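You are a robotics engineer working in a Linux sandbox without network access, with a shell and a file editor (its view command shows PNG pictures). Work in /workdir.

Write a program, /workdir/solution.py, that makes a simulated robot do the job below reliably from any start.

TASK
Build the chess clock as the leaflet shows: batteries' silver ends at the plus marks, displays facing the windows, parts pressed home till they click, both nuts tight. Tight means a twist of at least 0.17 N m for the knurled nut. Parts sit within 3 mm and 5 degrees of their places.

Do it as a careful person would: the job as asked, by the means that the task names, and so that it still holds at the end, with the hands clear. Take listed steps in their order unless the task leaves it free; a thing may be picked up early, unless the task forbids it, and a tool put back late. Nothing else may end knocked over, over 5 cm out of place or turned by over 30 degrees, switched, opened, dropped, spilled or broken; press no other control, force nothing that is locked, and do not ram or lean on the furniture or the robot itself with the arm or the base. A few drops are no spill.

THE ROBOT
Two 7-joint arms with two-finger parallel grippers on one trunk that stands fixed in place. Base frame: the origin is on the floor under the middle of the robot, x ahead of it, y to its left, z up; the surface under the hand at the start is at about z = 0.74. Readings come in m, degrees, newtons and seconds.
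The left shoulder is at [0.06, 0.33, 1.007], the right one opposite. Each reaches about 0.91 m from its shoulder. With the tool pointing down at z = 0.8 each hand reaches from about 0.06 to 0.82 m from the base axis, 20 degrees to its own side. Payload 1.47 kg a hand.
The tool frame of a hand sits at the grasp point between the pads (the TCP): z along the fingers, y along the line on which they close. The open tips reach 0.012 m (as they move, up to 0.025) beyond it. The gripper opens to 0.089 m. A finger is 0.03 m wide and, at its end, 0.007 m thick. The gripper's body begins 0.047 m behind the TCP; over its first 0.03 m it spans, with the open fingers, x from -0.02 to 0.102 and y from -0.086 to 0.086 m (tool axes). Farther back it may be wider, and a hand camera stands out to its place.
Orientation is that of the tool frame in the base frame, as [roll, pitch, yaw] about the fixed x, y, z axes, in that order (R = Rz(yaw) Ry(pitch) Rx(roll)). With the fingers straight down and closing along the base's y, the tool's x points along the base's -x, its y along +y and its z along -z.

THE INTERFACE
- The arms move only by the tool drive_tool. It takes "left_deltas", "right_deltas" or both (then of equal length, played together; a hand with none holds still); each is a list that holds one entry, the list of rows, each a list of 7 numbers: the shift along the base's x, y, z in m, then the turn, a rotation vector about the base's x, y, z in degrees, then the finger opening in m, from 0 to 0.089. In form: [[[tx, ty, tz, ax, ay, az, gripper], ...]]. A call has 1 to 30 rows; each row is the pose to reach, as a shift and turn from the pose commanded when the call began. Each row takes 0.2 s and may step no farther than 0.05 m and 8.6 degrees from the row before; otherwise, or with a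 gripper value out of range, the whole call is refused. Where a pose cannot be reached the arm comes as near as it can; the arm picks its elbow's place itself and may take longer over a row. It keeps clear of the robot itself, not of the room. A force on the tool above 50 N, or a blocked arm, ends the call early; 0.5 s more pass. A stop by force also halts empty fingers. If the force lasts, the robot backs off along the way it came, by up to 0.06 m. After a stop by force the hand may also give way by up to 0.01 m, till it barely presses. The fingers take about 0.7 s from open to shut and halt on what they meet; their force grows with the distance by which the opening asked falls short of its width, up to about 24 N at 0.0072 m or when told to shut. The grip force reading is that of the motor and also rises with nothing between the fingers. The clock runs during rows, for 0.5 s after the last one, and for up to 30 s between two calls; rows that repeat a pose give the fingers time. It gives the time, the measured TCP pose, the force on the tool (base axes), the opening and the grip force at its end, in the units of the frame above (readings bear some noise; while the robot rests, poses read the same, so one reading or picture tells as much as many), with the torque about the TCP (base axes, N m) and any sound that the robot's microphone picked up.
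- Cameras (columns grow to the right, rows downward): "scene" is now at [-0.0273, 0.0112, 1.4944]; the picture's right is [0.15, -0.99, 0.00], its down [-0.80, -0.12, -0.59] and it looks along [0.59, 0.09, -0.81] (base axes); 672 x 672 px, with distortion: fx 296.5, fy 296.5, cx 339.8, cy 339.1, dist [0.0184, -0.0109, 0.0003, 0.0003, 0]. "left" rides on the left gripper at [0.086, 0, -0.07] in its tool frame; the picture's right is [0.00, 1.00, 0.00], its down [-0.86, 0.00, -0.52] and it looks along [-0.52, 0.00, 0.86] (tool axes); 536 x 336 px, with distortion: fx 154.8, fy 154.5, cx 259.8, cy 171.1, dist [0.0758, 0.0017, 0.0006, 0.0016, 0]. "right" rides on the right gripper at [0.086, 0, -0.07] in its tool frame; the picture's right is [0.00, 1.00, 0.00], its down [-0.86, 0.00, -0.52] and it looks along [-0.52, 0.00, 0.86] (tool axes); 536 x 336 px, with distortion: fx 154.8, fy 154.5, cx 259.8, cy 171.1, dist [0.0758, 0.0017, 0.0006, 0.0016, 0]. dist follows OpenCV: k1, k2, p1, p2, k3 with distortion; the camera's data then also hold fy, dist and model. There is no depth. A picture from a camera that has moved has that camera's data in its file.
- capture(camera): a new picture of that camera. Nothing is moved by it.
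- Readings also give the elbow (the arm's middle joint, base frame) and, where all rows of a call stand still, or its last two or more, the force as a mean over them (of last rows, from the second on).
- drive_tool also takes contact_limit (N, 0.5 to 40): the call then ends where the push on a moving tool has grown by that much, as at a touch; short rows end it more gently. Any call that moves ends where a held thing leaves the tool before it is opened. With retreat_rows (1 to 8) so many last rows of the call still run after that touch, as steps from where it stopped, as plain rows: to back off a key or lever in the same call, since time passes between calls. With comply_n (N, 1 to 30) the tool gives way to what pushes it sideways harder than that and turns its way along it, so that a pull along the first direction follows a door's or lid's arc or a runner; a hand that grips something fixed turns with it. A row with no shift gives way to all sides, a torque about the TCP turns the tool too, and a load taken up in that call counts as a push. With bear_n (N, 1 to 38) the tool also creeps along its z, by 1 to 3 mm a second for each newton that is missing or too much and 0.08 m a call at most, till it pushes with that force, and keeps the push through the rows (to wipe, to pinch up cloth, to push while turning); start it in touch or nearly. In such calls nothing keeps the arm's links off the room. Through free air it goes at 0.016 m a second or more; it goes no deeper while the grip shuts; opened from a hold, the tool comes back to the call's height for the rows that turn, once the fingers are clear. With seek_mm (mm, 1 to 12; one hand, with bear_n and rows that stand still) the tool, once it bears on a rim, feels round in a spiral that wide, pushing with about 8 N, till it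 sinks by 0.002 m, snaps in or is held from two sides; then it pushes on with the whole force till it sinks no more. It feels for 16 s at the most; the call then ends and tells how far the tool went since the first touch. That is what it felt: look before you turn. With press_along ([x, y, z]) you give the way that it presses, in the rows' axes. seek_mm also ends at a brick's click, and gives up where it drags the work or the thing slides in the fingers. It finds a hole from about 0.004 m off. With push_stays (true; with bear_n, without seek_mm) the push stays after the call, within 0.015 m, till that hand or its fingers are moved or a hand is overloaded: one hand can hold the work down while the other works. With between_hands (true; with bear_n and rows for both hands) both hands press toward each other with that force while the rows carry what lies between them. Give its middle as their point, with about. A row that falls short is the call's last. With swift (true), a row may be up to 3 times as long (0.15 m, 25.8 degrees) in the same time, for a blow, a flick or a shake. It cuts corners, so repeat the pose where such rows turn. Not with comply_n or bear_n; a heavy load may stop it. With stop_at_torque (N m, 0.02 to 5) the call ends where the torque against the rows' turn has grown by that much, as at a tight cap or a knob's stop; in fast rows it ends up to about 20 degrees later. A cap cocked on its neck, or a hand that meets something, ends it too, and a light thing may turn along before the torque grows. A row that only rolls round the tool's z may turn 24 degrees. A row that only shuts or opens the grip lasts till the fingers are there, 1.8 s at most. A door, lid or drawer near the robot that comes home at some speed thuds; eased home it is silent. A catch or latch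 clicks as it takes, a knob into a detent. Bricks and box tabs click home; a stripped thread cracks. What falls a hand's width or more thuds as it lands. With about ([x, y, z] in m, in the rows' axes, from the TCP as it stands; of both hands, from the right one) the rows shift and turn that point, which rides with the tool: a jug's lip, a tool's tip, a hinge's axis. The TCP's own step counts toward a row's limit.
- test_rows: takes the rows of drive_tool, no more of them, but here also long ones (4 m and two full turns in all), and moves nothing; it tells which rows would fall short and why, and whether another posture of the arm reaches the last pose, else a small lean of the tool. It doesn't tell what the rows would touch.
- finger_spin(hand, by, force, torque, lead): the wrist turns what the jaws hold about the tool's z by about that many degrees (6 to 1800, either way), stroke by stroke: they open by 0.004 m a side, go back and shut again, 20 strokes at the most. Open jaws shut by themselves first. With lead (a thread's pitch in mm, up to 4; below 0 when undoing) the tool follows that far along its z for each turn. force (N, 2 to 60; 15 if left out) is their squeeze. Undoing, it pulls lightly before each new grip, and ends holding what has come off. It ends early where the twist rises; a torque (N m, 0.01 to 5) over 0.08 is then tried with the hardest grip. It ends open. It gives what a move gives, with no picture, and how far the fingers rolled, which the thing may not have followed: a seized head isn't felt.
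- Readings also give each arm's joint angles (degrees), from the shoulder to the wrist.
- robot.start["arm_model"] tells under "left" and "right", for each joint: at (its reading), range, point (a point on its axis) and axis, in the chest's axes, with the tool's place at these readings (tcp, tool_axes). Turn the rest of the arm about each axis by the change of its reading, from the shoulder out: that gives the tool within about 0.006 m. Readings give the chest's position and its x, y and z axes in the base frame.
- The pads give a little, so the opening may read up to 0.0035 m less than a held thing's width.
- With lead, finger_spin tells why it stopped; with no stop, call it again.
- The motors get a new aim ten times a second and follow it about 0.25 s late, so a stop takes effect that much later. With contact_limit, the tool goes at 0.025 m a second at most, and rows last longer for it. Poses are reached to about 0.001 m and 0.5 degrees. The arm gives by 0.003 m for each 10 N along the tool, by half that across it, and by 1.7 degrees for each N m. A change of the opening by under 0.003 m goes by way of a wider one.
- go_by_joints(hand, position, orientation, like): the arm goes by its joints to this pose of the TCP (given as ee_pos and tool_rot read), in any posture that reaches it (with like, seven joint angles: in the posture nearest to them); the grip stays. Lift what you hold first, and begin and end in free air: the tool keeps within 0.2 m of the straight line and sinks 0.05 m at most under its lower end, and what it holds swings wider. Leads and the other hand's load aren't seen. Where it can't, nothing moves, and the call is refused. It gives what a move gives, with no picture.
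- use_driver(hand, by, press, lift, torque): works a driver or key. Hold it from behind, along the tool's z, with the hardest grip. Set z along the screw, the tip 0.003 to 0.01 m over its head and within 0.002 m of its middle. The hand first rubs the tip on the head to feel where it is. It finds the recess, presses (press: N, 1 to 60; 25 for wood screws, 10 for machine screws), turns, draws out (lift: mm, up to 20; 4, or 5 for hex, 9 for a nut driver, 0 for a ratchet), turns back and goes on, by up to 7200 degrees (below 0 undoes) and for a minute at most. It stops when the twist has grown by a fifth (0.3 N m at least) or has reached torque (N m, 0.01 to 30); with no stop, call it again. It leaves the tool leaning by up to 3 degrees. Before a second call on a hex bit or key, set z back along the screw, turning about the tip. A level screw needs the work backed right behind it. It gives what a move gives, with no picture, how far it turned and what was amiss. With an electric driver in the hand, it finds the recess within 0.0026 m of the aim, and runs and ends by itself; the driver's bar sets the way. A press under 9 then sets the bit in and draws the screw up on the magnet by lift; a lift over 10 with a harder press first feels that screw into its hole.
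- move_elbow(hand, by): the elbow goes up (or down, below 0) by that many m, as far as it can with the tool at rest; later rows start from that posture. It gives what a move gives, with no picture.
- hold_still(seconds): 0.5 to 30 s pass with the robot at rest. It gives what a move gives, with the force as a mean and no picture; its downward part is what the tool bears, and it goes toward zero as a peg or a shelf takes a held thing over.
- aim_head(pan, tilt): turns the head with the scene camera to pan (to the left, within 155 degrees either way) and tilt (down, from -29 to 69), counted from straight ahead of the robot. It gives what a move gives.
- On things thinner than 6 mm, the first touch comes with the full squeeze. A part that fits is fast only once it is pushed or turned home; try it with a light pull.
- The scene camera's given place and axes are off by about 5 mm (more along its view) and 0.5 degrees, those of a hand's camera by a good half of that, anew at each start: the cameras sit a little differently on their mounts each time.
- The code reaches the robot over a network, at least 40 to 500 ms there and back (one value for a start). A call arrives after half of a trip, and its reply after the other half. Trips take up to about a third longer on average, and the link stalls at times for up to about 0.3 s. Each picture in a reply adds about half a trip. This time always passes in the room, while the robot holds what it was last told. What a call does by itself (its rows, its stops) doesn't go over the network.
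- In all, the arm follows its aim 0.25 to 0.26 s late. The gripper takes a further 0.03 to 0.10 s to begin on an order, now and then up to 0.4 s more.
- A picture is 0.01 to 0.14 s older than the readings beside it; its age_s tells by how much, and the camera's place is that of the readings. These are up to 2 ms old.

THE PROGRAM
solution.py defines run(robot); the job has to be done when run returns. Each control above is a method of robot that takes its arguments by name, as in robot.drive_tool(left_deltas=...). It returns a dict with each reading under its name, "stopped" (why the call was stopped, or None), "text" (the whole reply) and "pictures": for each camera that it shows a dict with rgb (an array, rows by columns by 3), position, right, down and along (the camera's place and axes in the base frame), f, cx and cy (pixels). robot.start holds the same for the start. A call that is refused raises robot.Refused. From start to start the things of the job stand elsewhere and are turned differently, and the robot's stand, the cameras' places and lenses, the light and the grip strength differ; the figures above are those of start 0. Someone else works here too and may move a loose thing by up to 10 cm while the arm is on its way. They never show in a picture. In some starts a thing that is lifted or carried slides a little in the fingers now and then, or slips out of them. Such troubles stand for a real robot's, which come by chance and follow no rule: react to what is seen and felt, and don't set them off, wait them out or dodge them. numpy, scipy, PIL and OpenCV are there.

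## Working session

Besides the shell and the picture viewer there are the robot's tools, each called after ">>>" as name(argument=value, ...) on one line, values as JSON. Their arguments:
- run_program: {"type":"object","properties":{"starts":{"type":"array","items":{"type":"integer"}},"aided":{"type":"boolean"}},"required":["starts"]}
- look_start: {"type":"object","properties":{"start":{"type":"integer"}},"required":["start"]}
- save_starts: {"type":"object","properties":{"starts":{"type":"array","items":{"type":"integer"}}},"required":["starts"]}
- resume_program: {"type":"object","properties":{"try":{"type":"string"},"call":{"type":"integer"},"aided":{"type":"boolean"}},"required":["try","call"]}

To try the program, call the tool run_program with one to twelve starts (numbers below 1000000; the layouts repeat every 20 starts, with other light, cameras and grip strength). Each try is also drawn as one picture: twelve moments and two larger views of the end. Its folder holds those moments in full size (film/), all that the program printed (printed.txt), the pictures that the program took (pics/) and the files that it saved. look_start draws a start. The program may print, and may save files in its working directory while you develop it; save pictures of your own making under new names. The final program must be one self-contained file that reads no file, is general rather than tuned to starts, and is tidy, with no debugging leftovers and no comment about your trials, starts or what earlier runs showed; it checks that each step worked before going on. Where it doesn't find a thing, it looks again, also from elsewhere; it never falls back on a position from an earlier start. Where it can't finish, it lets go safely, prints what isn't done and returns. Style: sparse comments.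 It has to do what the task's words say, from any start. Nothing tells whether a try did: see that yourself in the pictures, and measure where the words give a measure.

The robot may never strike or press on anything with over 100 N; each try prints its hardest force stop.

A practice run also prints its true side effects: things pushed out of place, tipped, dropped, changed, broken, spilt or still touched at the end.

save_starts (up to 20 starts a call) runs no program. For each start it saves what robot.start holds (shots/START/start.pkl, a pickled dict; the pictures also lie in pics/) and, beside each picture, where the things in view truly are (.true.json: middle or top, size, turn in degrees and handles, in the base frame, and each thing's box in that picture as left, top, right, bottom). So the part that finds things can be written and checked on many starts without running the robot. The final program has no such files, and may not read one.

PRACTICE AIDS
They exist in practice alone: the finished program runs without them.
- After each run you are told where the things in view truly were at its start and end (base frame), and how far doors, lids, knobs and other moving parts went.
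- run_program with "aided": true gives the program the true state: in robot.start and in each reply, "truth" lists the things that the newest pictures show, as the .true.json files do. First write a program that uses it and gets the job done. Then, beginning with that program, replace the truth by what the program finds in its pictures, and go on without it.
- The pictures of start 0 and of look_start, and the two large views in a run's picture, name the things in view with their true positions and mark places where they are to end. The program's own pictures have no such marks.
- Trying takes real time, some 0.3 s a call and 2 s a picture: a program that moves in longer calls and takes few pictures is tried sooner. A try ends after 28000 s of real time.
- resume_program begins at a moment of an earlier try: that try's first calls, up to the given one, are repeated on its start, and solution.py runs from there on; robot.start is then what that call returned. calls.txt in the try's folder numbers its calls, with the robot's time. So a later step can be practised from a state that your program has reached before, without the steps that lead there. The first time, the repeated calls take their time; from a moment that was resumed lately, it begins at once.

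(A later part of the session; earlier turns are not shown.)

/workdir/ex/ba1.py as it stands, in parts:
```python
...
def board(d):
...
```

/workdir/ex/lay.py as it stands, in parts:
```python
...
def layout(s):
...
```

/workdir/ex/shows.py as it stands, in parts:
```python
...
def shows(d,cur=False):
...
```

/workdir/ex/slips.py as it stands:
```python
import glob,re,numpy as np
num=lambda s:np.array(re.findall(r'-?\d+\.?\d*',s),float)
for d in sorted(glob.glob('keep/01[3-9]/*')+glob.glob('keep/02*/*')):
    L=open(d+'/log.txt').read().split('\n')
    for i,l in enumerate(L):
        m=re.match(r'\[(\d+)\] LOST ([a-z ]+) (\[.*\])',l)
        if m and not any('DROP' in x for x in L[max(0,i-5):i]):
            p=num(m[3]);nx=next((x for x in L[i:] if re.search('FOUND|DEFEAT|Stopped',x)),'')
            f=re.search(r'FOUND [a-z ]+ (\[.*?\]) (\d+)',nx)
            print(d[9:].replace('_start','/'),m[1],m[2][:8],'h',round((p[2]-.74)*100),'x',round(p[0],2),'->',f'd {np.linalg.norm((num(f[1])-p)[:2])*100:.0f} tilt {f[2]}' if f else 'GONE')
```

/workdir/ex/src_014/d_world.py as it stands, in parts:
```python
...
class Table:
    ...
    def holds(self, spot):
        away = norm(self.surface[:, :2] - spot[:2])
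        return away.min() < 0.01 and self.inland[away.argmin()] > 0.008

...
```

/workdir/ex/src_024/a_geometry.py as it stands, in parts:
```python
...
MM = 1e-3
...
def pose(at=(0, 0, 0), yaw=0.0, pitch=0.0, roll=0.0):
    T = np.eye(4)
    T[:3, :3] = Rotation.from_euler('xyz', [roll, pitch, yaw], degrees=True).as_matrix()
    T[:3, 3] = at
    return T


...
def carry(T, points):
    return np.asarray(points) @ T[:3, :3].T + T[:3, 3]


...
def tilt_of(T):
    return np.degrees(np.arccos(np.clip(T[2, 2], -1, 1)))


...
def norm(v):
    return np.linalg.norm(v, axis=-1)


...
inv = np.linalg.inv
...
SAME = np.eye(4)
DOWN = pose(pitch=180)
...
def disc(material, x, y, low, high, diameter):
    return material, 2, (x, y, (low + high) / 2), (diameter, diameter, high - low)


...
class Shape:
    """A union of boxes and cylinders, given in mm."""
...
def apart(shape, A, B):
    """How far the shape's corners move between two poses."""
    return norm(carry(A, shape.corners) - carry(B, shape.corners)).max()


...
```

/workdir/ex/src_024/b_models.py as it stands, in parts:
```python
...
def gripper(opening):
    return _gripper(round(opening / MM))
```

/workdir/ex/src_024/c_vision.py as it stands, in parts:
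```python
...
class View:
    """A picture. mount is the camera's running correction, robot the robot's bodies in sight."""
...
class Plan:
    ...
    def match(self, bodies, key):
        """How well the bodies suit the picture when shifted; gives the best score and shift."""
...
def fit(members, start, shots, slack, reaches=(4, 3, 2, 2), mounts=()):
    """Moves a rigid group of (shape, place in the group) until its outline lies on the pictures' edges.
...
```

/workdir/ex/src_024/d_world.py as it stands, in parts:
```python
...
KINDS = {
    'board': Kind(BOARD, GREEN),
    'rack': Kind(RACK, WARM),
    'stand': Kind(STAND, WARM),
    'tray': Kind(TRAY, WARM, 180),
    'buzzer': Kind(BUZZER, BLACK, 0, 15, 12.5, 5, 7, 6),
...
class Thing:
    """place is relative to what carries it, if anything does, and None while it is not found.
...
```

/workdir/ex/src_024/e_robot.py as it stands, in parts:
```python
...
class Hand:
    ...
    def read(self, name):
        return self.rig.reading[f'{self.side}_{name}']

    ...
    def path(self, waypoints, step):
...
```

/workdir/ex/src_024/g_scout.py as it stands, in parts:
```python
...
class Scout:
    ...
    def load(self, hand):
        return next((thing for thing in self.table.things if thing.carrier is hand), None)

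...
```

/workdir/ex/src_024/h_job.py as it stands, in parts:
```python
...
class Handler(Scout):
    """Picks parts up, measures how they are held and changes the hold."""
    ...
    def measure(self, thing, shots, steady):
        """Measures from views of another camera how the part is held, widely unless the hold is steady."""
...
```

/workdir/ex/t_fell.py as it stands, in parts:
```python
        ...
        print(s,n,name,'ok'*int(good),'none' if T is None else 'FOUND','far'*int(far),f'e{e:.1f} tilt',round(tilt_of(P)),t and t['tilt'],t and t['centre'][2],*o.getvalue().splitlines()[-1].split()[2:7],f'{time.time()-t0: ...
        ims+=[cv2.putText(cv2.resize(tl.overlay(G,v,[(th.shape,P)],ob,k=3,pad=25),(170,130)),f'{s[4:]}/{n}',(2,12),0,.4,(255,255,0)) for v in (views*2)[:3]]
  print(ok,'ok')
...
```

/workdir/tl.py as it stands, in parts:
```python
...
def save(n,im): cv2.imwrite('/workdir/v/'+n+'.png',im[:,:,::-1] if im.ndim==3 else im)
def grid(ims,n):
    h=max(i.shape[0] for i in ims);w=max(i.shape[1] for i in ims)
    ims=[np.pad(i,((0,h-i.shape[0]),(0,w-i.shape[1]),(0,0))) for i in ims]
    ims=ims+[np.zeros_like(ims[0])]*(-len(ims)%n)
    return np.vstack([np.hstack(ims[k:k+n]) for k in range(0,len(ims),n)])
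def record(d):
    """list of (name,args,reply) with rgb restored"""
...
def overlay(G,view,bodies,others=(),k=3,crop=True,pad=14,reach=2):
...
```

```bash
cd /workdir; python3 ex/slips.py | paste - - ; ./sl 024 1006 598 668 150 | grep -v "settled\|resolve"; python3 ex/shows.py keep/024/024_start1006 '(shown|fell|hold):white' 595 660 8 150
```

```text
014/13 179 display h 11 x 0.6 -> GONE	014/8 198 window p h 5 x 0.59 -> GONE
016/11 332 white bu h 18 x 0.52 -> d 5 tilt 95	016/12 236 battery h 12 x 0.66 -> d 0 tilt 4
016/8 103 timer h 11 x 0.64 -> d 8 tilt 0	016/8 343 nut h 11 x 0.55 -> d 14 tilt 0
016/9 83 buzzer h 15 x 0.57 -> d 1 tilt 0	017/12 461 nut h 11 x 0.48 -> d 14 tilt 0
017/5 162 battery h 4 x 0.66 -> d 3 tilt 21	017/5 510 window p h 13 x 0.64 -> d 12 tilt 90
017/5 746 black bu h 20 x 0.52 -> d 11 tilt 0	017/9 332 top pane h 12 x 0.69 -> d 14 tilt 0
018/20 80 buzzer h 26 x 0.42 -> d 9 tilt 0	018/20 218 battery h 11 x 0.42 -> d 4 tilt 0
018/28 138 timer h 11 x 0.57 -> d 8 tilt 84	018/34 305 short pa h 13 x 0.52 -> d 6 tilt 90
018/35 94 buzzer h 10 x 0.38 -> d 11 tilt 180	018/35 176 buzzer h 24 x 0.41 -> d 19 tilt 90
018/35 319 timer h 10 x 0.48 -> d 11 tilt 180	018/35 440 battery h 5 x 0.51 -> d 0 tilt 2
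018/35 496 battery h 4 x 0.51 -> d 0 tilt 1	022/28 98 buzzer h 23 x 0.45 -> d 11 tilt 90
022/6 115 buzzer h 12 x 0.62 -> d 11 tilt 90	022/6 207 buzzer h 16 x 0.57 -> d 3 tilt 0
022/9 335 battery h 10 x 0.66 -> d 2 tilt 2	023/3 82 buzzer h 8 x 0.37 -> d 18 tilt 90
023/9 67 buzzer h 19 x 0.52 -> d 2 tilt 0	023/9 94 buzzer h 20 x 0.51 -> d 4 tilt 0
023/9 261 white bu h 11 x 0.59 -> d 13 tilt 84	024/1001 109 timer h 11 x 0.41 -> d 2 tilt 0
024/1001 250 display h 16 x 0.44 -> GONE	024/1006 262 display h 11 x 0.61 -> d 6 tilt 90
024/1006 533 white bu h 11 x 0.63 -> d 11 tilt 157	024/1006 664 white bu h 16 x 0.47 -> d 4 tilt 90
024/1006 755 yellow b h 11 x 0.56 -> GONE	024/1008 73 buzzer h 22 x 0.41 -> d 12 tilt 0
[598] FOUND white button [ 0.5814 -0.0105 0.753 ] 157 
[598] PLAN white button 17.28 ('right', np.float64(0.0416), ([ 0.57, -0.01, 0.77, 150.44, 0.69, -14.98]), '8.24 0.00 16.86 0.00 8.43 0.00') 
[606] between True 0.0 0 -0.00 -0.00 0.00
[607] gripped white button 0.0295 [-0.3369 0.2837 -0.6345] [0.7, -0.7, 0.4]
[609] hold white button 0.87 45 [ 0.6 -0.4 0.1] [ 0. 0.01 -0. ] 
[609] onward True inf False
[609] HANDOVER white button -5.2960152289819025 [ 0.44 -0.02 1. 111.28 90. -0. ] [ 0.45 0.02 1. 330.27 -93.44 12.01]
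[614] shown 0.53 277 -0.53 0.78 2.44 -0.03 -5.32 -0.00 
[617] taken 0.0117 0.07 -2.40 9.03 0.42 0.56 -0.23 [2.4, 7.5, 0.4]
[621] hold white button 0.63 173 [-0.5 -0.2 -0.1] [-0. 0. 0.] 
[621] onward True inf False
[621] HANDOVER white button -5.421805946673985 [ 0.45 -0.03 1.01 52.13 90. -0. ] [ 0.45 0.02 1. 218.09 -93.12 -0.05]
[625] shown 0.52 295 -0.70 -0.33 0.37 -0.00 -0.01 0.00 
[627] taken 0.0205 -0.14 2.24 3.72 0.44 -0.06 -0.10 [1.2, 2.3, -0.3]
[631] hold white button 0.55 175 [0.2 0. 0.1] [-0. 0. 0.] 
[638] shown 0.29 305 4.42 0.05 30.95 0.08 -55.37 0.01 
[643] onward False inf False
[643] HANDOVER white button -5.421755037723472 [ 0.45 -0.03 1.01 52.15 90. -0. ] [ 0.45 0.02 1. 218.1 -93.11 -0.05]
[647] shown 0.57 304 -1.21 -0.43 1.99 -0.03 1.64 0.01 
[649] taken 0.0196 -0.59 2.02 1.84 0.44 -0.04 0.01 [0.4, 1.6, -0.4]
[653] hold white button 0.62 176 [-0.2 -0. 0.3] [-0. 0.04 0. ] 
[653] onward True inf False
[653] HANDOVER white button -5.914582985425769 [ 0.45 -0.03 1.01 52.33 90. -0. ] [ 0.45 0.02 1. 218.5 -94.79 -0.1 ]
[657] shown 0.62 295 -0.12 -0.17 12.28 179.92 -0.00 3.05 
 [658] l {cl: 6} F[-0.6, 0.6, 0.6] w0.0415 r12: CONTACT
[659] taken 0.0 30.72 30.60 49.53 -62.43 -136.07 59.65 [0.4, -0.1, 0.4]
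[663] hold white button 0.86 111 [ 0.3 0.3 -0. ] [-0. -0.02 0. ] 
[663] onward True inf False
[663] SETDOWN white button [ 0.4777 -0.1264 0.7401] 0.0 2.8556666357865903e-07
 [664] r {} F[0.4, -0.3, 0.7] w0.0 heard: thud | r15: the held thing left the tool; the commanded pose is now the measured one
The white button: it has left the fingers.
[664] TROUBLE white button it has left the fingers
[664] LOST white button [ 0.4688 -0.074 0.9042]
```

View /workdir/v/a.png

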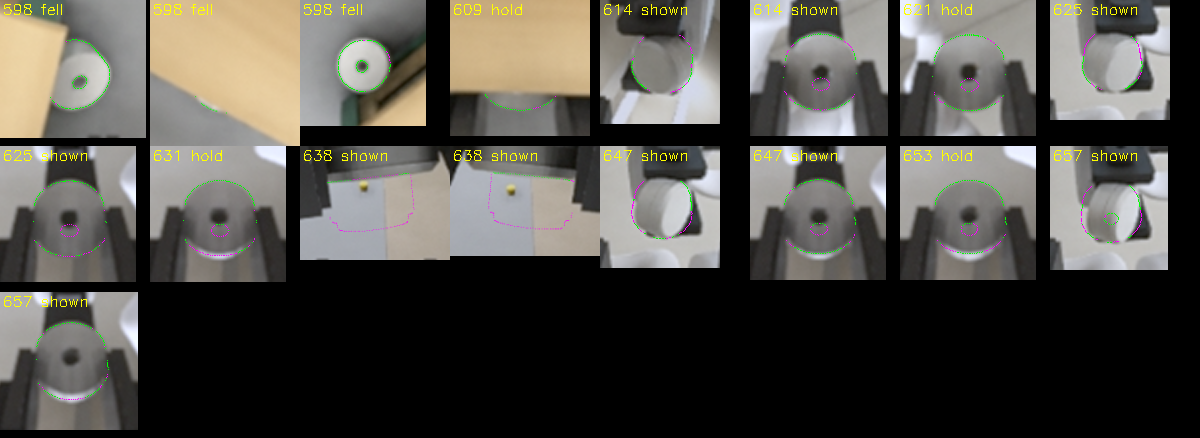

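```bash
cd /workdir; export OMP_NUM_THREADS=1; for s in keep/018/* keep/024/*; do awk -v s=${s: -4} '/\] hold/{h=$0} /TROUBLE.*has moved/{p=h} /shown/&&p{print s,p,"|",$0;p=""}' $s/log.txt | sed 's/  */ /g' | cut -c1-140; done; python3 - <<'E'
import sys;sys.path[:0]=['/workdir','/workdir/ex']
from lay import *
for s in (0,1,2,3,5,6,7,9,12):
    j=layout(s);t=j.table;m=np.abs(t.surface[:,1])<0.02
    print(s,t.board.pose[:2,3],t.surface[m,0].min().round(3),t.surface[m,0].max().round(3),t.surface[:,1].min().round(2),t.surface[:,1].max().round(2))
E
cat ex/t_meas.py | head -40
```

```text
rt43 [217] hold battery 0.37 120 [-0.1 -0.3 -0. ] [0. 0.01 0.02] | [226] shown 0.63 150 -1.37 -0.91 -0.02 0.00 0.05 -0.13 
1005 [341] hold display 0.93 44 [-0.3 -0.2 0. ] [-0. 0. -0.02] | [350] shown 0.94 557 -0.59 -0.19 0.32 0.28 0.43 0.64 
1006 [216] hold display 0.86 59 [ 0.5 -0. 0.1] [ 0. 0.01 -0. ] | [225] shown 0.83 564 0.07 0.30 0.15 0.26 -0.21 -0.41 
1006 [249] hold display 0.9 60 [-0. 0. 0.1] [-0. 0.01 0.01] | [258] shown 0.82 570 1.04 0.55 0.54 0.25 -0.20 -0.45 
1008 [246] hold display 0.78 51 [-0.2 0.3 0. ] [ 0. -0. 0.03] | [255] shown 0.77 557 0.71 0.91 -4.99 0.50 0.60 -0.29 
1008 [539] hold red button 0.43 97 [ 0.4 -0.1 0.2] [-0. -0.02 0. ] | [550] shown 0.71 180 0.46 -0.60 -1.24 -0.02 -8.22 -0.00 
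1009 [133] hold timer 0.36 192 [1. 0.4 0.2] [0. 0.03 0. ] | [143] shown 0.5 307 0.35 0.86 0.33 0.04 -2.24 0.21 
1009 [227] hold battery 0.44 116 [-0. 0.2 0. ] [-0. 0.02 0.02] | [238] shown 0.76 133 -1.07 -0.88 0.92 -0.02 0.86 -0.00 
1009 [468] hold top panel 0.18 373 [1.1 0.7 0.4] [-0.02 0.05 -0.08] | [479] shown 0.88 743 0.02 -0.59 -6.52 -0.14 0.11 0.30 
1011 [488] hold red button 0.4 105 [-0.2 -0.2 0.1] [ 0. -0.02 0. ] | [499] shown 0.65 188 1.16 -0.40 -0.90 -0.01 -7.46 0.01 
0 [0.48 0.1 ] 0.261 1.029 -0.53 0.72
1 [ 0.48 -0.1 ] 0.253 0.685 -0.72 0.52
2 [0.64 0.05] 0.403 0.851 -0.57 0.67
3 [0.54 0.05] 0.311 0.775 -0.57 0.85
5 [ 0.64 -0.1 ] 0.411 0.867 -0.74 0.53
6 [0.64 0.05] 0.403 0.851 -0.57 0.67
7 [ 0.58 -0.05] 0.361 0.793 -0.67 0.59
9 [0.64 0.05] 0.411 0.875 -0.57 0.67
12 [0.64 0.  ] 0.403 0.787 -0.62 0.62
import sys,io,contextlib,pickle,os,time;sys.path[:0]=['/workdir','/workdir/ex']
import glob,numpy as np,tl,cv2
def cases(dirs):
  out=[]
  for d in dirs:
    rec=tl.record(d);f=open(d+'/shows.pkl','rb');S=[]
    try:
        while 1:S.append(pickle.load(f))
    except EOFError:pass
    for i,s in enumerate(S):
        if s[2]=='hold':last=s
        if s[2]=='shown' and S[i-1][2]=='shown' and S[i-1][0]==s[0]:
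            name,T=last[6][0];k=int(np.argmin([np.linalg.norm(R[:3,3]-T[:3,3]) for w,R in last[5]]));place=np.linalg.inv(last[5][k][1])@T
            shots=[(list(rec[x[1]][2]['pictures'].values())[0],x[3],x[4],x[5],x[5][k][1]) for x in(S[i-1],s,last)]
            tr=[t for t in rec[s[1]][2].get('truth',[]) if name.split()[-1] in t['name'] and 'centre' in t]
            if tr:
                t=min(tr,key=lambda t:np.linalg.norm(t['centre']-s[6][0][1][:3,3]))
                if np.linalg.norm(t['centre']-s[6][0][1][:3,3])<.06:out.append((d.split('start')[1],s[0],name,place,shots,t,last[7],s[1]-S[i-1][1]==1))
  return out
if __name__=='__main__':
  if not os.path.exists('ex/meas.pkl'):pickle.dump(cases(sorted(glob.glob('keep/01[6-9]/*'))),open('ex/meas.pkl','wb'))
  exec(tl.src());G=globals();np.set_printoptions(precision=1,suppress=True);import re;ims=[];E=[]
  for j,(s,n,name,place,shots,t,others,ho) in enumerate(pickle.load(open('ex/meas.pkl','rb'))):
    if not re.search(sys.argv[1],f'{s}/{n}:{name}') or ho or j%2!=int(sys.argv[2])%2 and int(sys.argv[2])<2:continue
    sh=[]
    for p,given,mount,rob,F in shots:
        v=View(p,mount,[(gripper(w),T) for w,T in rob]);v.given=given;sh.append((v,F,None))
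    th=Thing(name,None,place);o=io.StringIO();t0=time.time()
    if len(sys.argv)>3:sh=[(*sh[2][:2],[(KINDS[k].shape,T) for k,T in others])]+sh[:2]
    else:sh=sh[:2]
    with contextlib.redirect_stdout(o):Handler.measure(None,th,sh,name=='buzzer')
    F=sh[-1][1];err=lambda P:(t['centre']-carry(F@P,th.shape.middle))@F[:3,:3]/MM
    e=err(th.place);E.append(norm(e));sup=o.getvalue().split()[2:4]
    if norm(e)>1.5 or norm(err(place))>2.5 or float(sup[0])<.6:
        print(s,n,name,*sup,'prior',err(place),'now',e,'tilt',round(tilt_of(F@th.place)),t['tilt'],f'{time.time()-t0:.0f}s')
        ims+=[cv2.resize(tl.overlay(G,v,[(th.shape,F@th.place)],o_,k=3),(190,150)) for v,F,o_ in sh[-2:]]
  print(len(E),'median',np.median(E).round(2))
  if ims:tl.save('m'+sys.argv[2],tl.grid(ims,8))
```

```bash
cd /workdir; export OMP_NUM_THREADS=1; grep -hE "PLAN red|PLAN yel" keep/024/024_start{1008,1010,1011}/log.txt | sed 's/  */ /g' | cut -c1-160;  python3 ex/shows.py keep/024/024_start1008,keep/024/024_start1010,keep/024/024_start1011 'shown:(red|yellow)' 480 560 8 150
```

```text
[509] PLAN yellow button 1.02 ('right', 0.033, array([ 0.44, -0.16, 0.77, 200.76, -0. , 0. ]), '0.00 0.00 29.00 -0.00 -180.00 -0.00') 
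[526] PLAN red button 1.43 ('right', 0.033, array([ 0.68, -0.17, 0.77, 300.45, -0. , -0. ]), '0.00 0.00 29.00 -0.00 -180.00 -0.00') 
[485] PLAN yellow button 0.95 ('right', 0.033, array([ 0.38, -0.36, 0.77, 186.09, 0. , 0. ]), '0.00 0.00 29.00 -0.00 -180.00 -0.00') 
[517] PLAN red button 4.34 ('left', 0.033, array([ 0.73, -0.01, 0.77, 41.55, 4.14, -15.45]), '9.48 0.00 28.66 -0.00 -164.00 -0.00') 
[456] PLAN yellow button 0.89 ('right', 0.033, array([ 0.3 , -0.37, 0.77, 174.03, 0. , 0. ]), '0.00 0.00 29.00 -0.00 -180.00 -0.00') 
[476] PLAN red button 1.03 ('right', 0.033, array([ 0.47, -0.23, 0.77, 180.94, -0. , 0. ]), '0.00 0.00 29.00 -0.00 -180.00 -0.00') 
```

View /workdir/v/a.png

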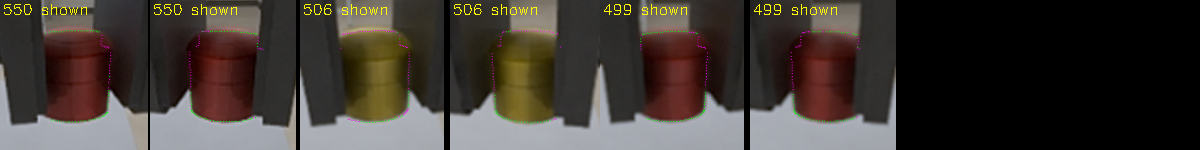

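```bash
cd /workdir; export OMP_NUM_THREADS=1; cat > ex/holds.py <<'E'
"""collect hold/shown views"""
import sys,pickle,glob;sys.path[:0]=['/workdir','/workdir/ex']
import numpy as np,tl
out=[]
for d in sorted(glob.glob('keep/018/*')+glob.glob('keep/024/*')):
    rec=tl.record(d);f=open(d+'/shows.pkl','rb')
    try:
        while 1:
            n,vn,tag,given,mount,rob,b,o=pickle.load(f)
            if tag in('hold','shown'):out.append((d.split('start')[1],n,tag,list(rec[vn][2]['pictures'].values())[0],given,mount,rob,b[0],o))
    except EOFError:pass
pickle.dump(out,open('ex/holds.pkl','wb'));print(len(out))
E
python3 ex/holds.py; cat > ex/t_btn.py <<'E'
import sys,pickle;sys.path[:0]=['/workdir','/workdir/ex']
import numpy as np,tl
exec(tl.src());np.set_printoptions(precision=2,suppress=True,linewidth=200)
H=[]
for s,n,tag,p,given,mount,rob,(name,T),o in pickle.load(open('ex/holds.pkl','rb')):
    if name in sys.argv[1].split(','):
        v=View(p,mount,[(gripper(w),U) for w,U in rob]);v.given=given
        F=min((U for w,U in rob),key=lambda U:norm((U-T)[:3,3]));H.append((s,n,tag,name,v,F,inv(F)@T,[(KINDS[k].shape,P) for k,P in o]))
if __name__=='__main__':
 for d0,h,d1 in eval(sys.argv[2]):
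  hs=[];ss=[]
  for i,(s,n,tag,name,v,F,P,o) in enumerate(H):
    c=name.split()[0].replace('white','ivory');sh=Shape(disc(c,0,0,0,h,d0),disc(c,0,0,h,16,d1))
    if tag=='hold':
        r=fit([(sh,SAME)],P,[(v,F,o)],np.array([0.001, 0.0008, 0.0004, 0.1, 0.3, 0.4]));hs.append([r.support,r.count,*(r.pose-P)[[0,2],3]/MM])
    elif H[i-1][:3]==(s,n,tag):
        r=fit([(sh,SAME)],P,[(x[4],x[5],None) for x in H[i-1:i+1]],np.array([0.003, 0.001, 0.003, 0.5, 15,.5]),(6,4,3,2,2));ss.append((round(r.support,2).item(),round(tilt_of(DOWN@r.pose))))
  hs=np.array(hs);print(d0,h,d1,hs.mean(0),np.sort(hs[:,0])[:4],ss)
E
python3 ex/t_btn.py 'red button,yellow button' '[(16.6,13,12.5),(16.6,13,14.4),(16.6,14.5,14.4),(16.8,14,14.4),(16.8,15,14.4),(17,14.5,14.4),(16.8,14.5,13.5),(16.8,14.5,15.2),(16.8,15.5,15.5)]'
```

```text
938
16.6 13 12.5 [ 0.7  86.57 -0.07  0.07] [0.44 0.45 0.47 0.49] [(0.71, 8), (0.61, 9), (0.65, 7)]
16.6 13 14.4 [ 0.52 85.26  0.02  0.09] [0.31 0.32 0.35 0.36] [(0.72, 8), (0.62, 10), (0.68, 8)]
16.6 14.5 14.4 [ 0.51 90.27  0.09  0.11] [0.2  0.27 0.3  0.3 ] [(0.75, 8), (0.63, 10), (0.66, 8)]
16.8 14 14.4 [ 0.5  88.78 -0.05  0.08] [0.26 0.27 0.29 0.31] [(0.8, 8), (0.62, 9), (0.66, 8)]
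16.8 15 14.4 [ 0.43 99.54  0.24  0.14] [0.08 0.1  0.16 0.17] [(0.84, 8), (0.66, 9), (0.67, 8)]
17 14.5 14.4 [ 0.46 92.21 -0.03  0.09] [0.16 0.19 0.29 0.3 ] [(0.84, 8), (0.64, 9), (0.66, 8)]
16.8 14.5 13.5 [ 0.52 94.07  0.14  0.13] [0.17 0.19 0.23 0.25] [(0.8, 8), (0.63, 9), (0.66, 7)]
16.8 14.5 15.2 [ 0.48 90.77 -0.08  0.05] [0.25 0.3  0.31 0.33] [(0.82, 8), (0.62, 10), (0.67, 8)]
16.8 15.5 15.5 [  0.36 104.72   0.29   0.14] [0.08 0.09 0.11 0.11] [(0.82, 8), (0.65, 10), (0.69, 8)]
```

```bash
cd /workdir; export OMP_NUM_THREADS=1; python3 - <<'E'
import glob,re,numpy as np,collections
D=collections.defaultdict(lambda:([],[]))
for d in sorted(glob.glob('keep/01[4-7]/*')+glob.glob('keep/02[23]/*')):
    for l in open(d+'/log.txt'):
        m=re.match(r'\[(\d+)\] hold ([a-z ]+) ([\d.]+) (\d+) \[(.*?)\].*true-est \[(.*?)\]',l)
        if m and int(m[4])>=20:
            e=np.linalg.norm(np.array(m[6].split(),float))
            if e<40:D[m[2]][int(e>2.5)].append((float(m[3]),round(e)))
for k,(a,b) in D.items():
    s=np.sort([x[0] for x in a]);print(k,len(a),s[:5],'med',np.median(s),'| slid',sorted(b)[:14])
E
python3 ex/t_btn.py 'red button,yellow button' '[(16.6,13,11),(16.6,12,12.5),(16.6,12,11),(17,12,11),(17,13,10),(17,12,9),(17,13,7)]'
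```

```text
buzzer 112 [0.39 0.44 0.63 0.63 0.63] med 0.88 | slid [(0.22, 5), (0.31, 3), (0.33, 7), (0.34, 3), (0.45, 6), (0.47, 6), (0.52, 8), (0.68, 6), (0.89, 3)]
timer 63 [0.37 0.49 0.49 0.52 0.52] med 0.66 | slid [(0.56, 3)]
battery 168 [0.39 0.41 0.43 0.43 0.45] med 0.69 | slid [(0.36, 4), (0.42, 3), (0.44, 3), (0.45, 3), (0.47, 3), (0.61, 3)]
display 92 [0.67 0.75 0.77 0.8  0.8 ] med 0.97 | slid [(0.77, 3), (0.87, 8)]
long panel 49 [0.71 0.78 0.8  0.83 0.83] med 0.9 | slid []
window panel 65 [0.6  0.62 0.66 0.67 0.68] med 0.88 | slid [(0.52, 10), (0.59, 9), (0.63, 4), (0.63, 12), (0.64, 9), (0.64, 11), (0.66, 12), (0.68, 12), (0.69, 10), (0.72, 11), (0.73, 11), (0.73, 13), (0.75, 13), (0.75, 14)]
short panel 67 [0.25 0.59 0.59 0.6  0.6 ] med 0.88 | slid [(0.7, 6), (0.73, 6), (0.73, 6), (0.83, 7), (0.84, 7), (0.87, 5), (0.87, 7), (0.96, 3), (0.98, 3)]
top panel 45 [0.78 0.81 0.83 0.83 0.84] med 0.94 | slid []
nut 73 [0.51 0.71 0.78 0.78 0.81] med 0.95 | slid []
white button 65 [0.11 0.19 0.27 0.3  0.3 ] med 0.65 | slid [(0.21, 6), (0.25, 7)]
black button 38 [0.67 0.86 0.92 0.93 0.94] med 0.99 | slid [(0.19, 4), (0.2, 5)]
red button 42 [0.45 0.54 0.57 0.59 0.6 ] med 0.745 | slid [(0.01, 24), (0.19, 24)]
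yellow button 12 [0.43 0.57 0.6  0.63 0.63] med 0.675 | slid []
16.6 13 11 [ 0.76 85.49 -0.17  0.01] [0.51 0.52 0.55 0.58] [(0.72, 7), (0.6, 9), (0.61, 7)]
16.6 12 12.5 [ 0.7  85.54 -0.1   0.06] [0.46 0.47 0.48 0.49] [(0.71, 8), (0.61, 9), (0.64, 7)]
16.6 12 11 [ 0.74 84.22 -0.24 -0.03] [0.49 0.52 0.57 0.58] [(0.73, 7), (0.59, 9), (0.6, 7)]
17 12 11 [ 0.74 84.74 -0.38 -0.03] [0.42 0.53 0.54 0.57] [(0.73, 7), (0.63, 8), (0.62, 6)]
17 13 10 [ 0.74 85.69 -0.29  0.02] [0.47 0.49 0.53 0.54] [(0.74, 7), (0.6, 8), (0.63, 6)]
17 12 9 [ 0.76 83.21 -0.53 -0.12] [0.53 0.57 0.59 0.6 ] [(0.69, 6), (0.58, 7), (0.63, 6)]
17 13 7 [ 0.74 83.2  -0.29  0.02] [0.47 0.49 0.5  0.53] [(0.69, 5), (0.63, 6), (0.6, 4)]
```

```bash
cd /workdir; export OMP_NUM_THREADS=1; python3 ex/t_btn.py 'black button' '[(29.6,13,25.5),(29.6,13,23),(29.6,13,20),(29.6,13,27)]';python3 ex/t_btn.py 'white button' '[(29.6,13,25.5),(29.6,13,23),(29.6,13,20),(29.6,13,27)]' | cut -c1-200; cat > ex/t_ho.py <<'E'
import sys,io,contextlib,pickle,os,time;sys.path[:0]=['/workdir','/workdir/ex']
import glob,numpy as np,tl,cv2
if not os.path.exists('ex/ho.pkl'):
  out=[]
  for d in sorted(glob.glob('keep/01[6-9]/*')+glob.glob('keep/02*/*')):
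    if 'HANDOVER' not in open(d+'/log.txt').read():continue
    rec=tl.record(d);f=open(d+'/shows.pkl','rb');S=[]
    try:
        while 1:S.append(pickle.load(f))
    except EOFError:pass
    for i,s in enumerate(S):
        if s[2]=='shown' and S[i-1][2]=='shown' and S[i-1][0]==s[0] and s[1]-S[i-1][1]==1:
            last=[x for x in S[:i-1] if x[2] in('hold','shown')][-1]
            name,T=last[6][0];k=int(np.argmin([np.linalg.norm(R[:3,3]-T[:3,3]) for w,R in last[5]]));place=np.linalg.inv(last[5][k][1])@T
            shots=[(list(rec[x[1]][2]['pictures'].values())[0],x[3],x[4],x[5],x[5][k][1]) for x in(S[i-1],s)]
            tr=[t for t in rec[s[1]][2].get('truth',[]) if name.split()[-1] in t['name'] and 'centre' in t]
            t=min(tr,key=lambda t:np.linalg.norm(t['centre']-s[6][0][1][:3,3])) if tr else None
            out.append((d[5:8]+'/'+d.split('start')[1],s[0],name,place,shots,t))
  pickle.dump(out,open('ex/ho.pkl','wb'));sys.exit(print(len(out)))
exec(tl.src());G=globals();np.set_printoptions(precision=1,suppress=True);ims=[]
for j,(s,n,name,place,shots,t) in enumerate(pickle.load(open('ex/ho.pkl','rb'))):
    if j%2!=int(sys.argv[1]):continue
    sh=[]
    for p,given,mount,rob,F in shots:
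        v=View(p,mount,[(gripper(w),T) for w,T in rob]);v.given=given;sh.append((v,F,None))
    line=f'{s} {n} {name[:8]} ';P=[]
    for steady in (True,False):
        th=Thing(name,None,place);th.fallen=True;o=io.StringIO()
        with contextlib.redirect_stdout(o):Handler.measure(None,th,sh,steady)
        P.append(th.place);line+='| '+' '.join(o.getvalue().split()[2:4])+(f" e{norm(t['centre']-carry(F@th.place,th.shape.middle))/MM:.1f} dt{tilt_of(F@th.place)-t['tilt']:.0f} " if t else ' ')
    if apart(th.shape,*P)>.002 or t and norm(t['centre']-carry(F@th.place,th.shape.middle))>.002:
        print(line,f'apart {apart(th.shape,*P)/MM:.0f} turn {tilt_of(inv(P[0])@P[1]):.0f}',flush=True)
        if apart(th.shape,*P)>.003:ims+=[cv2.putText(cv2.resize(tl.overlay(G,v,[(th.shape,F@p)],o_,k=3),(130,110)),f'{s[4:]}/{n}',(2,12),0,.4,(255,255,0)) for p in P for v,F,o_ in sh]
if ims:tl.save('m'+sys.argv[1],tl.grid(ims,12))
E
python3 ex/t_ho.py; (timeout 400 python3 ex/t_ho.py 0 > /tmp/f0.txt 2>&1 & timeout 400 python3 ex/t_ho.py 1 > /tmp/f1.txt 2>&1; wait); cat /tmp/f0.txt /tmp/f1.txt
```

```text
29.6 13 25.5 [ 0.97 98.25 -0.18  0.22] [0.78 0.85 0.86 0.91] []
29.6 13 23 [ 0.98 98.53 -0.25 -0.12] [0.92 0.93 0.94 0.94] []
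29.6 13 20 [ 0.98 95.05 -0.25 -0.13] [0.92 0.93 0.94 0.94] []
29.6 13 27 [ 0.78 96.83 -0.09  0.34] [0.51 0.54 0.55 0.56] []
29.6 13 25.5 [  0.71 128.43  -0.05   0.06] [0.44 0.47 0.49 0.5 ] [(0.64, 176), (0.65, 179), (0.34, 130), (0.66, 173), (0.64, 1), (0.53, 91), (0.77, 90), (0.82, 19)]
29.6 13 23 [  0.68 128.34  -0.16  -0.13] [0.41 0.42 0.49 0.5 ] [(0.64, 177), (0.64, 180), (0.34, 130), (0.64, 175), (0.63, 12), (0.66, 91), (0.88, 90), (0.78, 18)]
29.6 13 20 [  0.66 124.91  -0.17  -0.12] [0.39 0.41 0.42 0.49] [(0.64, 177), (0.64, 180), (0.34, 130), (0.64, 175), (0.6, 9), (0.75, 91), (0.86, 90), (0.74, 16)]
29.6 13 27 [  0.67 127.91   0.01   0.22] [0.43 0.46 0.47 0.48] [(0.67, 178), (0.69, 172), (0.3, 130), (0.65, 168), (0.66, 1), (0.4, 91), (0.81, 90), (0.69, 19)]
51
016/4 164 buzzer | 0.49 113 e5.4 dt-38 | 0.5 113 e5.6 dt-36  apart 1 turn 2
016/4 225 buzzer | 0.42 117 e2.3 dt-41 | 0.44 117 e2.1 dt-41  apart 1 turn 1
016/4 303 buzzer | 0.33 124 e2.6 dt-72 | 0.41 164 e3.3 dt-60  apart 4 turn 13
016/5 414 short pa | 0.61 281 e296.3 dt88 | 0.68 340 e292.7 dt87  apart 5 turn 1
016/5 439 short pa | 0.53 256 e294.5 dt87 | 0.67 295 e293.9 dt91  apart 4 turn 4
016/5 463 short pa | 0.52 259 e294.3 dt87 | 0.68 297 e293.9 dt91  apart 4 turn 4
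016/5 485 short pa | 0.79 282 e295.7 dt88 | 0.77 301 e296.3 dt93  apart 4 turn 5
016/5 507 short pa | 0.52 305 e297.9 dt93 | 0.72 303 e295.9 dt95  apart 4 turn 2
016/5 532 short pa | 0.55 249 e295.3 dt86 | 0.6 255 e295.3 dt83  apart 12 turn 3
016/5 552 short pa | 0.44 254 e290.3 dt83 | 0.67 242 e288.8 dt99  apart 15 turn 16
016/5 572 short pa | 0.4 258 e286.3 dt83 | 0.55 275 e281.8 dt130  apart 28 turn 48
016/5 637 short pa | 0.9 146 e0.5 dt1 | 0.86 200 e0.8 dt3  apart 4 turn 5
024/1006 614 white bu | 0.53 277 | 0.78 295  apart 8 turn 21
024/1006 647 white bu | 0.19 377 | 0.9 287  apart 27 turn 4
016/11 518 yellow b | 0.93 254 e198.9 dt90 | 0.95 259 e199.0 dt90  apart 0 turn 0
016/4 177 buzzer | 0.38 141 e5.9 dt-60 | 0.45 134 e7.4 dt-49  apart 4 turn 13
016/4 265 buzzer | 0.44 137 e4.6 dt-6 | 0.44 136 e3.2 dt-7  apart 2 turn 1
016/4 352 buzzer | 0.87 78 e0.9 dt0 | 0.88 77 e2.7 dt-1  apart 2 turn 1
016/5 397 short pa | 0.55 286 e296.4 dt88 | 0.73 294 e294.4 dt91  apart 4 turn 2
016/5 425 short pa | 0.53 289 e296.4 dt89 | 0.71 295 e294.2 dt92  apart 4 turn 3
016/5 452 short pa | 0.33 272 e296.8 dt88 | 0.68 299 e294.0 dt92  apart 6 turn 4
016/5 474 short pa | 0.57 293 e295.8 dt92 | 0.84 260 e295.4 dt87  apart 4 turn 4
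016/5 496 short pa | 0.43 255 e299.1 dt93 | 0.66 281 e296.2 dt96  apart 6 turn 3
016/5 519 short pa | 0.52 256 e295.6 dt86 | 0.62 267 e295.6 dt84  apart 12 turn 1
016/5 542 short pa | 0.54 237 e290.4 dt81 | 0.6 248 e293.1 dt88  apart 8 turn 8
016/5 562 short pa | 0.68 244 e285.3 dt76 | 0.72 251 e285.3 dt104  apart 17 turn 28
016/5 583 short pa | 0.53 230 e283.7 dt80 | 0.58 266 e284.3 dt134  apart 24 turn 53
022/6 177 buzzer | 0.82 74 e0.3 dt1 | 0.93 81 e1.8 dt-0  apart 3 turn 3
```

```bash
cd /workdir; X='go_by_\|option\|orient\|settled\|resolve' ./sl 024 1005 132 232 175 | cut -c1-175; ./sl 024 1007 290 298 170
```

```text
 [132] r seek F[1.1, -1.4, -0.1] w0.0151 went: [-0.0005, -0.0006, -0.0006] | heard: snap | r3: sank; the commanded pose is now the measured one
[132] seek 0.02 -0.44 0.47 0.11 -0.10 0.06
[136] track board 0.85 907 0.05 0.29 0.01
[136] verify buzzer 0.93 85 0.5
[136] DONE buzzer board 634.84 -100.08 739.77 0.00 0.00 -0.16 
[136] PLAN timer 3.53 ('right', 0.032, ([ 0.48, -0.11, 0.77, 161.13, -0. , 0. ]), '6.50 0.00 30.99 -0.00 -180.00 -0.00') 
[139] track timer 1.0 216 0.22 -0.11 0.34
[145] between True 0.81 226 -0.49 -0.40 0.47
[146] gripped timer 0.016 [-0.1586 -0.465 0.1687] [0.3, -0.4, 0.6]
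[148] hold timer 0.67 141 [-2. -0.6 -0.2] [-0. 0.09 -0.02] 
[148] onward True 2.6 False
[150] track board 0.88 1166 -0.09 -0.23 0.05
[150] hold timer 0.56 187 [0.1 0.9 0.1] [ 0. 0.05 -0.01] 
 [153] r seek F[0.7, 0.2, 0.7] w0.016 went: [-0.0043, -0.0042, -0.0041] | r3: sank; the commanded pose is now the measured one
[153] seek 3.37 -2.94 0.83 0.30 1.09 0.03
The timer: it did not enter.
[153] TROUBLE timer it did not enter
[155] hold timer 0.53 170 [-0.2 1.1 0. ] [0. 0.06 0.01] 
[163] shown 0.74 314 -0.04 0.18 0.84 -0.07 -1.05 0.13 
[166] onward False 2.6 False
[169] track board 0.89 1129 -2.34 -3.97 -0.00 0.00 0.00 0.34
[169] hold timer 0.56 181 [0.4 1. 0.1] [ 0. 0.02 -0. ] 
 [171] r seek F[0.2, 0.1, -1.0] w0.016 went: [-0.0031, -0.0045, -0.0026] | r3: sank; the commanded pose is now the measured one
[171] seek 3.89 -2.92 1.86 0.73 0.94 0.50
The timer: it did not enter.
[171] TROUBLE timer it did not enter
[173] hold timer 0.47 182 [-0.1 1. 0. ] [0. 0.04 0. ] 
[181] shown 0.67 286 -0.18 -0.21 0.23 0.04 -0.15 -0.01 
[184] onward False 2.8 False
[187] track board 0.87 1129 -3.95 -4.20 -0.00 0.00 0.00 -0.66
[187] hold timer 0.55 143 [0.4 1.4 0.1] [0. 0.04 0.04] 
 [190] r seek F[-1.5, 0.1, -0.1] w0.016 went: [-0.0048, -0.0052, -0.0031] | r3: sank; the commanded pose is now the measured one
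[190] seek 3.53 -3.36 2.21 1.18 0.99 -0.26
The timer: it did not enter.
[190] TROUBLE timer it did not enter
[192] hold timer 0.37 186 [-0.1 1.1 0. ] [0. 0.04 0. ] 
[192] onward False 2.8 False
[192] SETDOWN timer [0.5471 0.0598 0.7398] 0.0 3.6658356699160555
 [194] r {cl: 2.5} F[-0.4, -0.1, -0.6] w0.016 r20: CONTACT
[202] track stand 0.92 362 0.02 0.31 -0.00 0.00 0.00 -0.11
[206] track stand 0.79 321 -0.29 -0.52 -0.00 0.00 0.00 0.07
[210] track stand 0.97 469 0.59 0.41 -0.06
[210] FOUND timer [0.5488 0.06 0.7464] 0 
[210] PLAN timer 3.67 ('right', 0.032, ([ 0.54, 0.06, 0.77, 171.16, -0. , 0. ]), '6.50 0.00 30.99 -0.00 -180.00 -0.00') 
[216] track stand 0.9 349 -0.13 -0.73 -0.15
[225] between True 0.78 225 0.69 -0.15 0.08
[226] gripped timer 0.0159 [ 0.358 0.621 -0.1319] [0.6, -0.1, -0.7]
[228] hold timer 0.57 191 [-0.6 -0.1 0. ] [ 0. 0.05 -0.02] 
[228] onward True 2.3 False
[230] track board 0.87 1183 -3.75 -3.22 -0.61
[230] hold timer 0.55 146 [-0.4 0.8 0. ] [0. 0.05 0. ] 
 [232] r seek F[-0.4, 0.0, 0.3] w0.0159 went: [-0.0002, 0.0004, -0.0034] | heard: snap | r3: sank; the commanded pose is now the measured one
[232] seek -0.73 -0.17 0.92 -0.00 0.20 0.34
[291] between True 0.9 344 0.48 -0.02 -0.13
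[292] gripped short panel 0.0041 [ 0.2742 0.5098 -0.2241] [-0.1, 0.6, -0.4]
[294] hold short panel 0.81 111 [ 0.1 -0.2 0. ] [ 0. -0. 0.01] 
[294] onward True 0.0 False
[296] hold short panel 0.84 109 [0.3 0.1 0. ] [ 0. -0. 0.05] 
 [297] l {cl: 6} F[0.5, -0.2, -0.2] w0.0041 r5: CONTACT
The short panel: something is in its way.
[297] TROUBLE short panel something is in its way
```

```bash
cd /workdir; ls; wc -l src/*.py; cat build.sh; diff -r src ex/src_024 && echo same
```

```text
build.sh
ev
ex
f
keep
lg
pics
runs
shots
sl
solution.py
src
start0
tl.py
v
   208 src/a_geometry.py
    80 src/b_models.py
   270 src/c_vision.py
   308 src/d_world.py
   179 src/e_robot.py
   184 src/f_plan.py
   204 src/g_scout.py
   494 src/h_job.py
    43 src/z_debug.py
  1970 total
#!/bin/bash
# ./build.sh -> dev build ; ./build.sh final -> stripped
cd /workdir
if [ "$1" = final ]; then cat src/[a-y]_*.py | grep -v '#dbg$' > solution.py; else cat src/*.py > solution.py; fi
python3 -c "import ast;ast.parse(open('solution.py').read())" && wc -l solution.py
same
```

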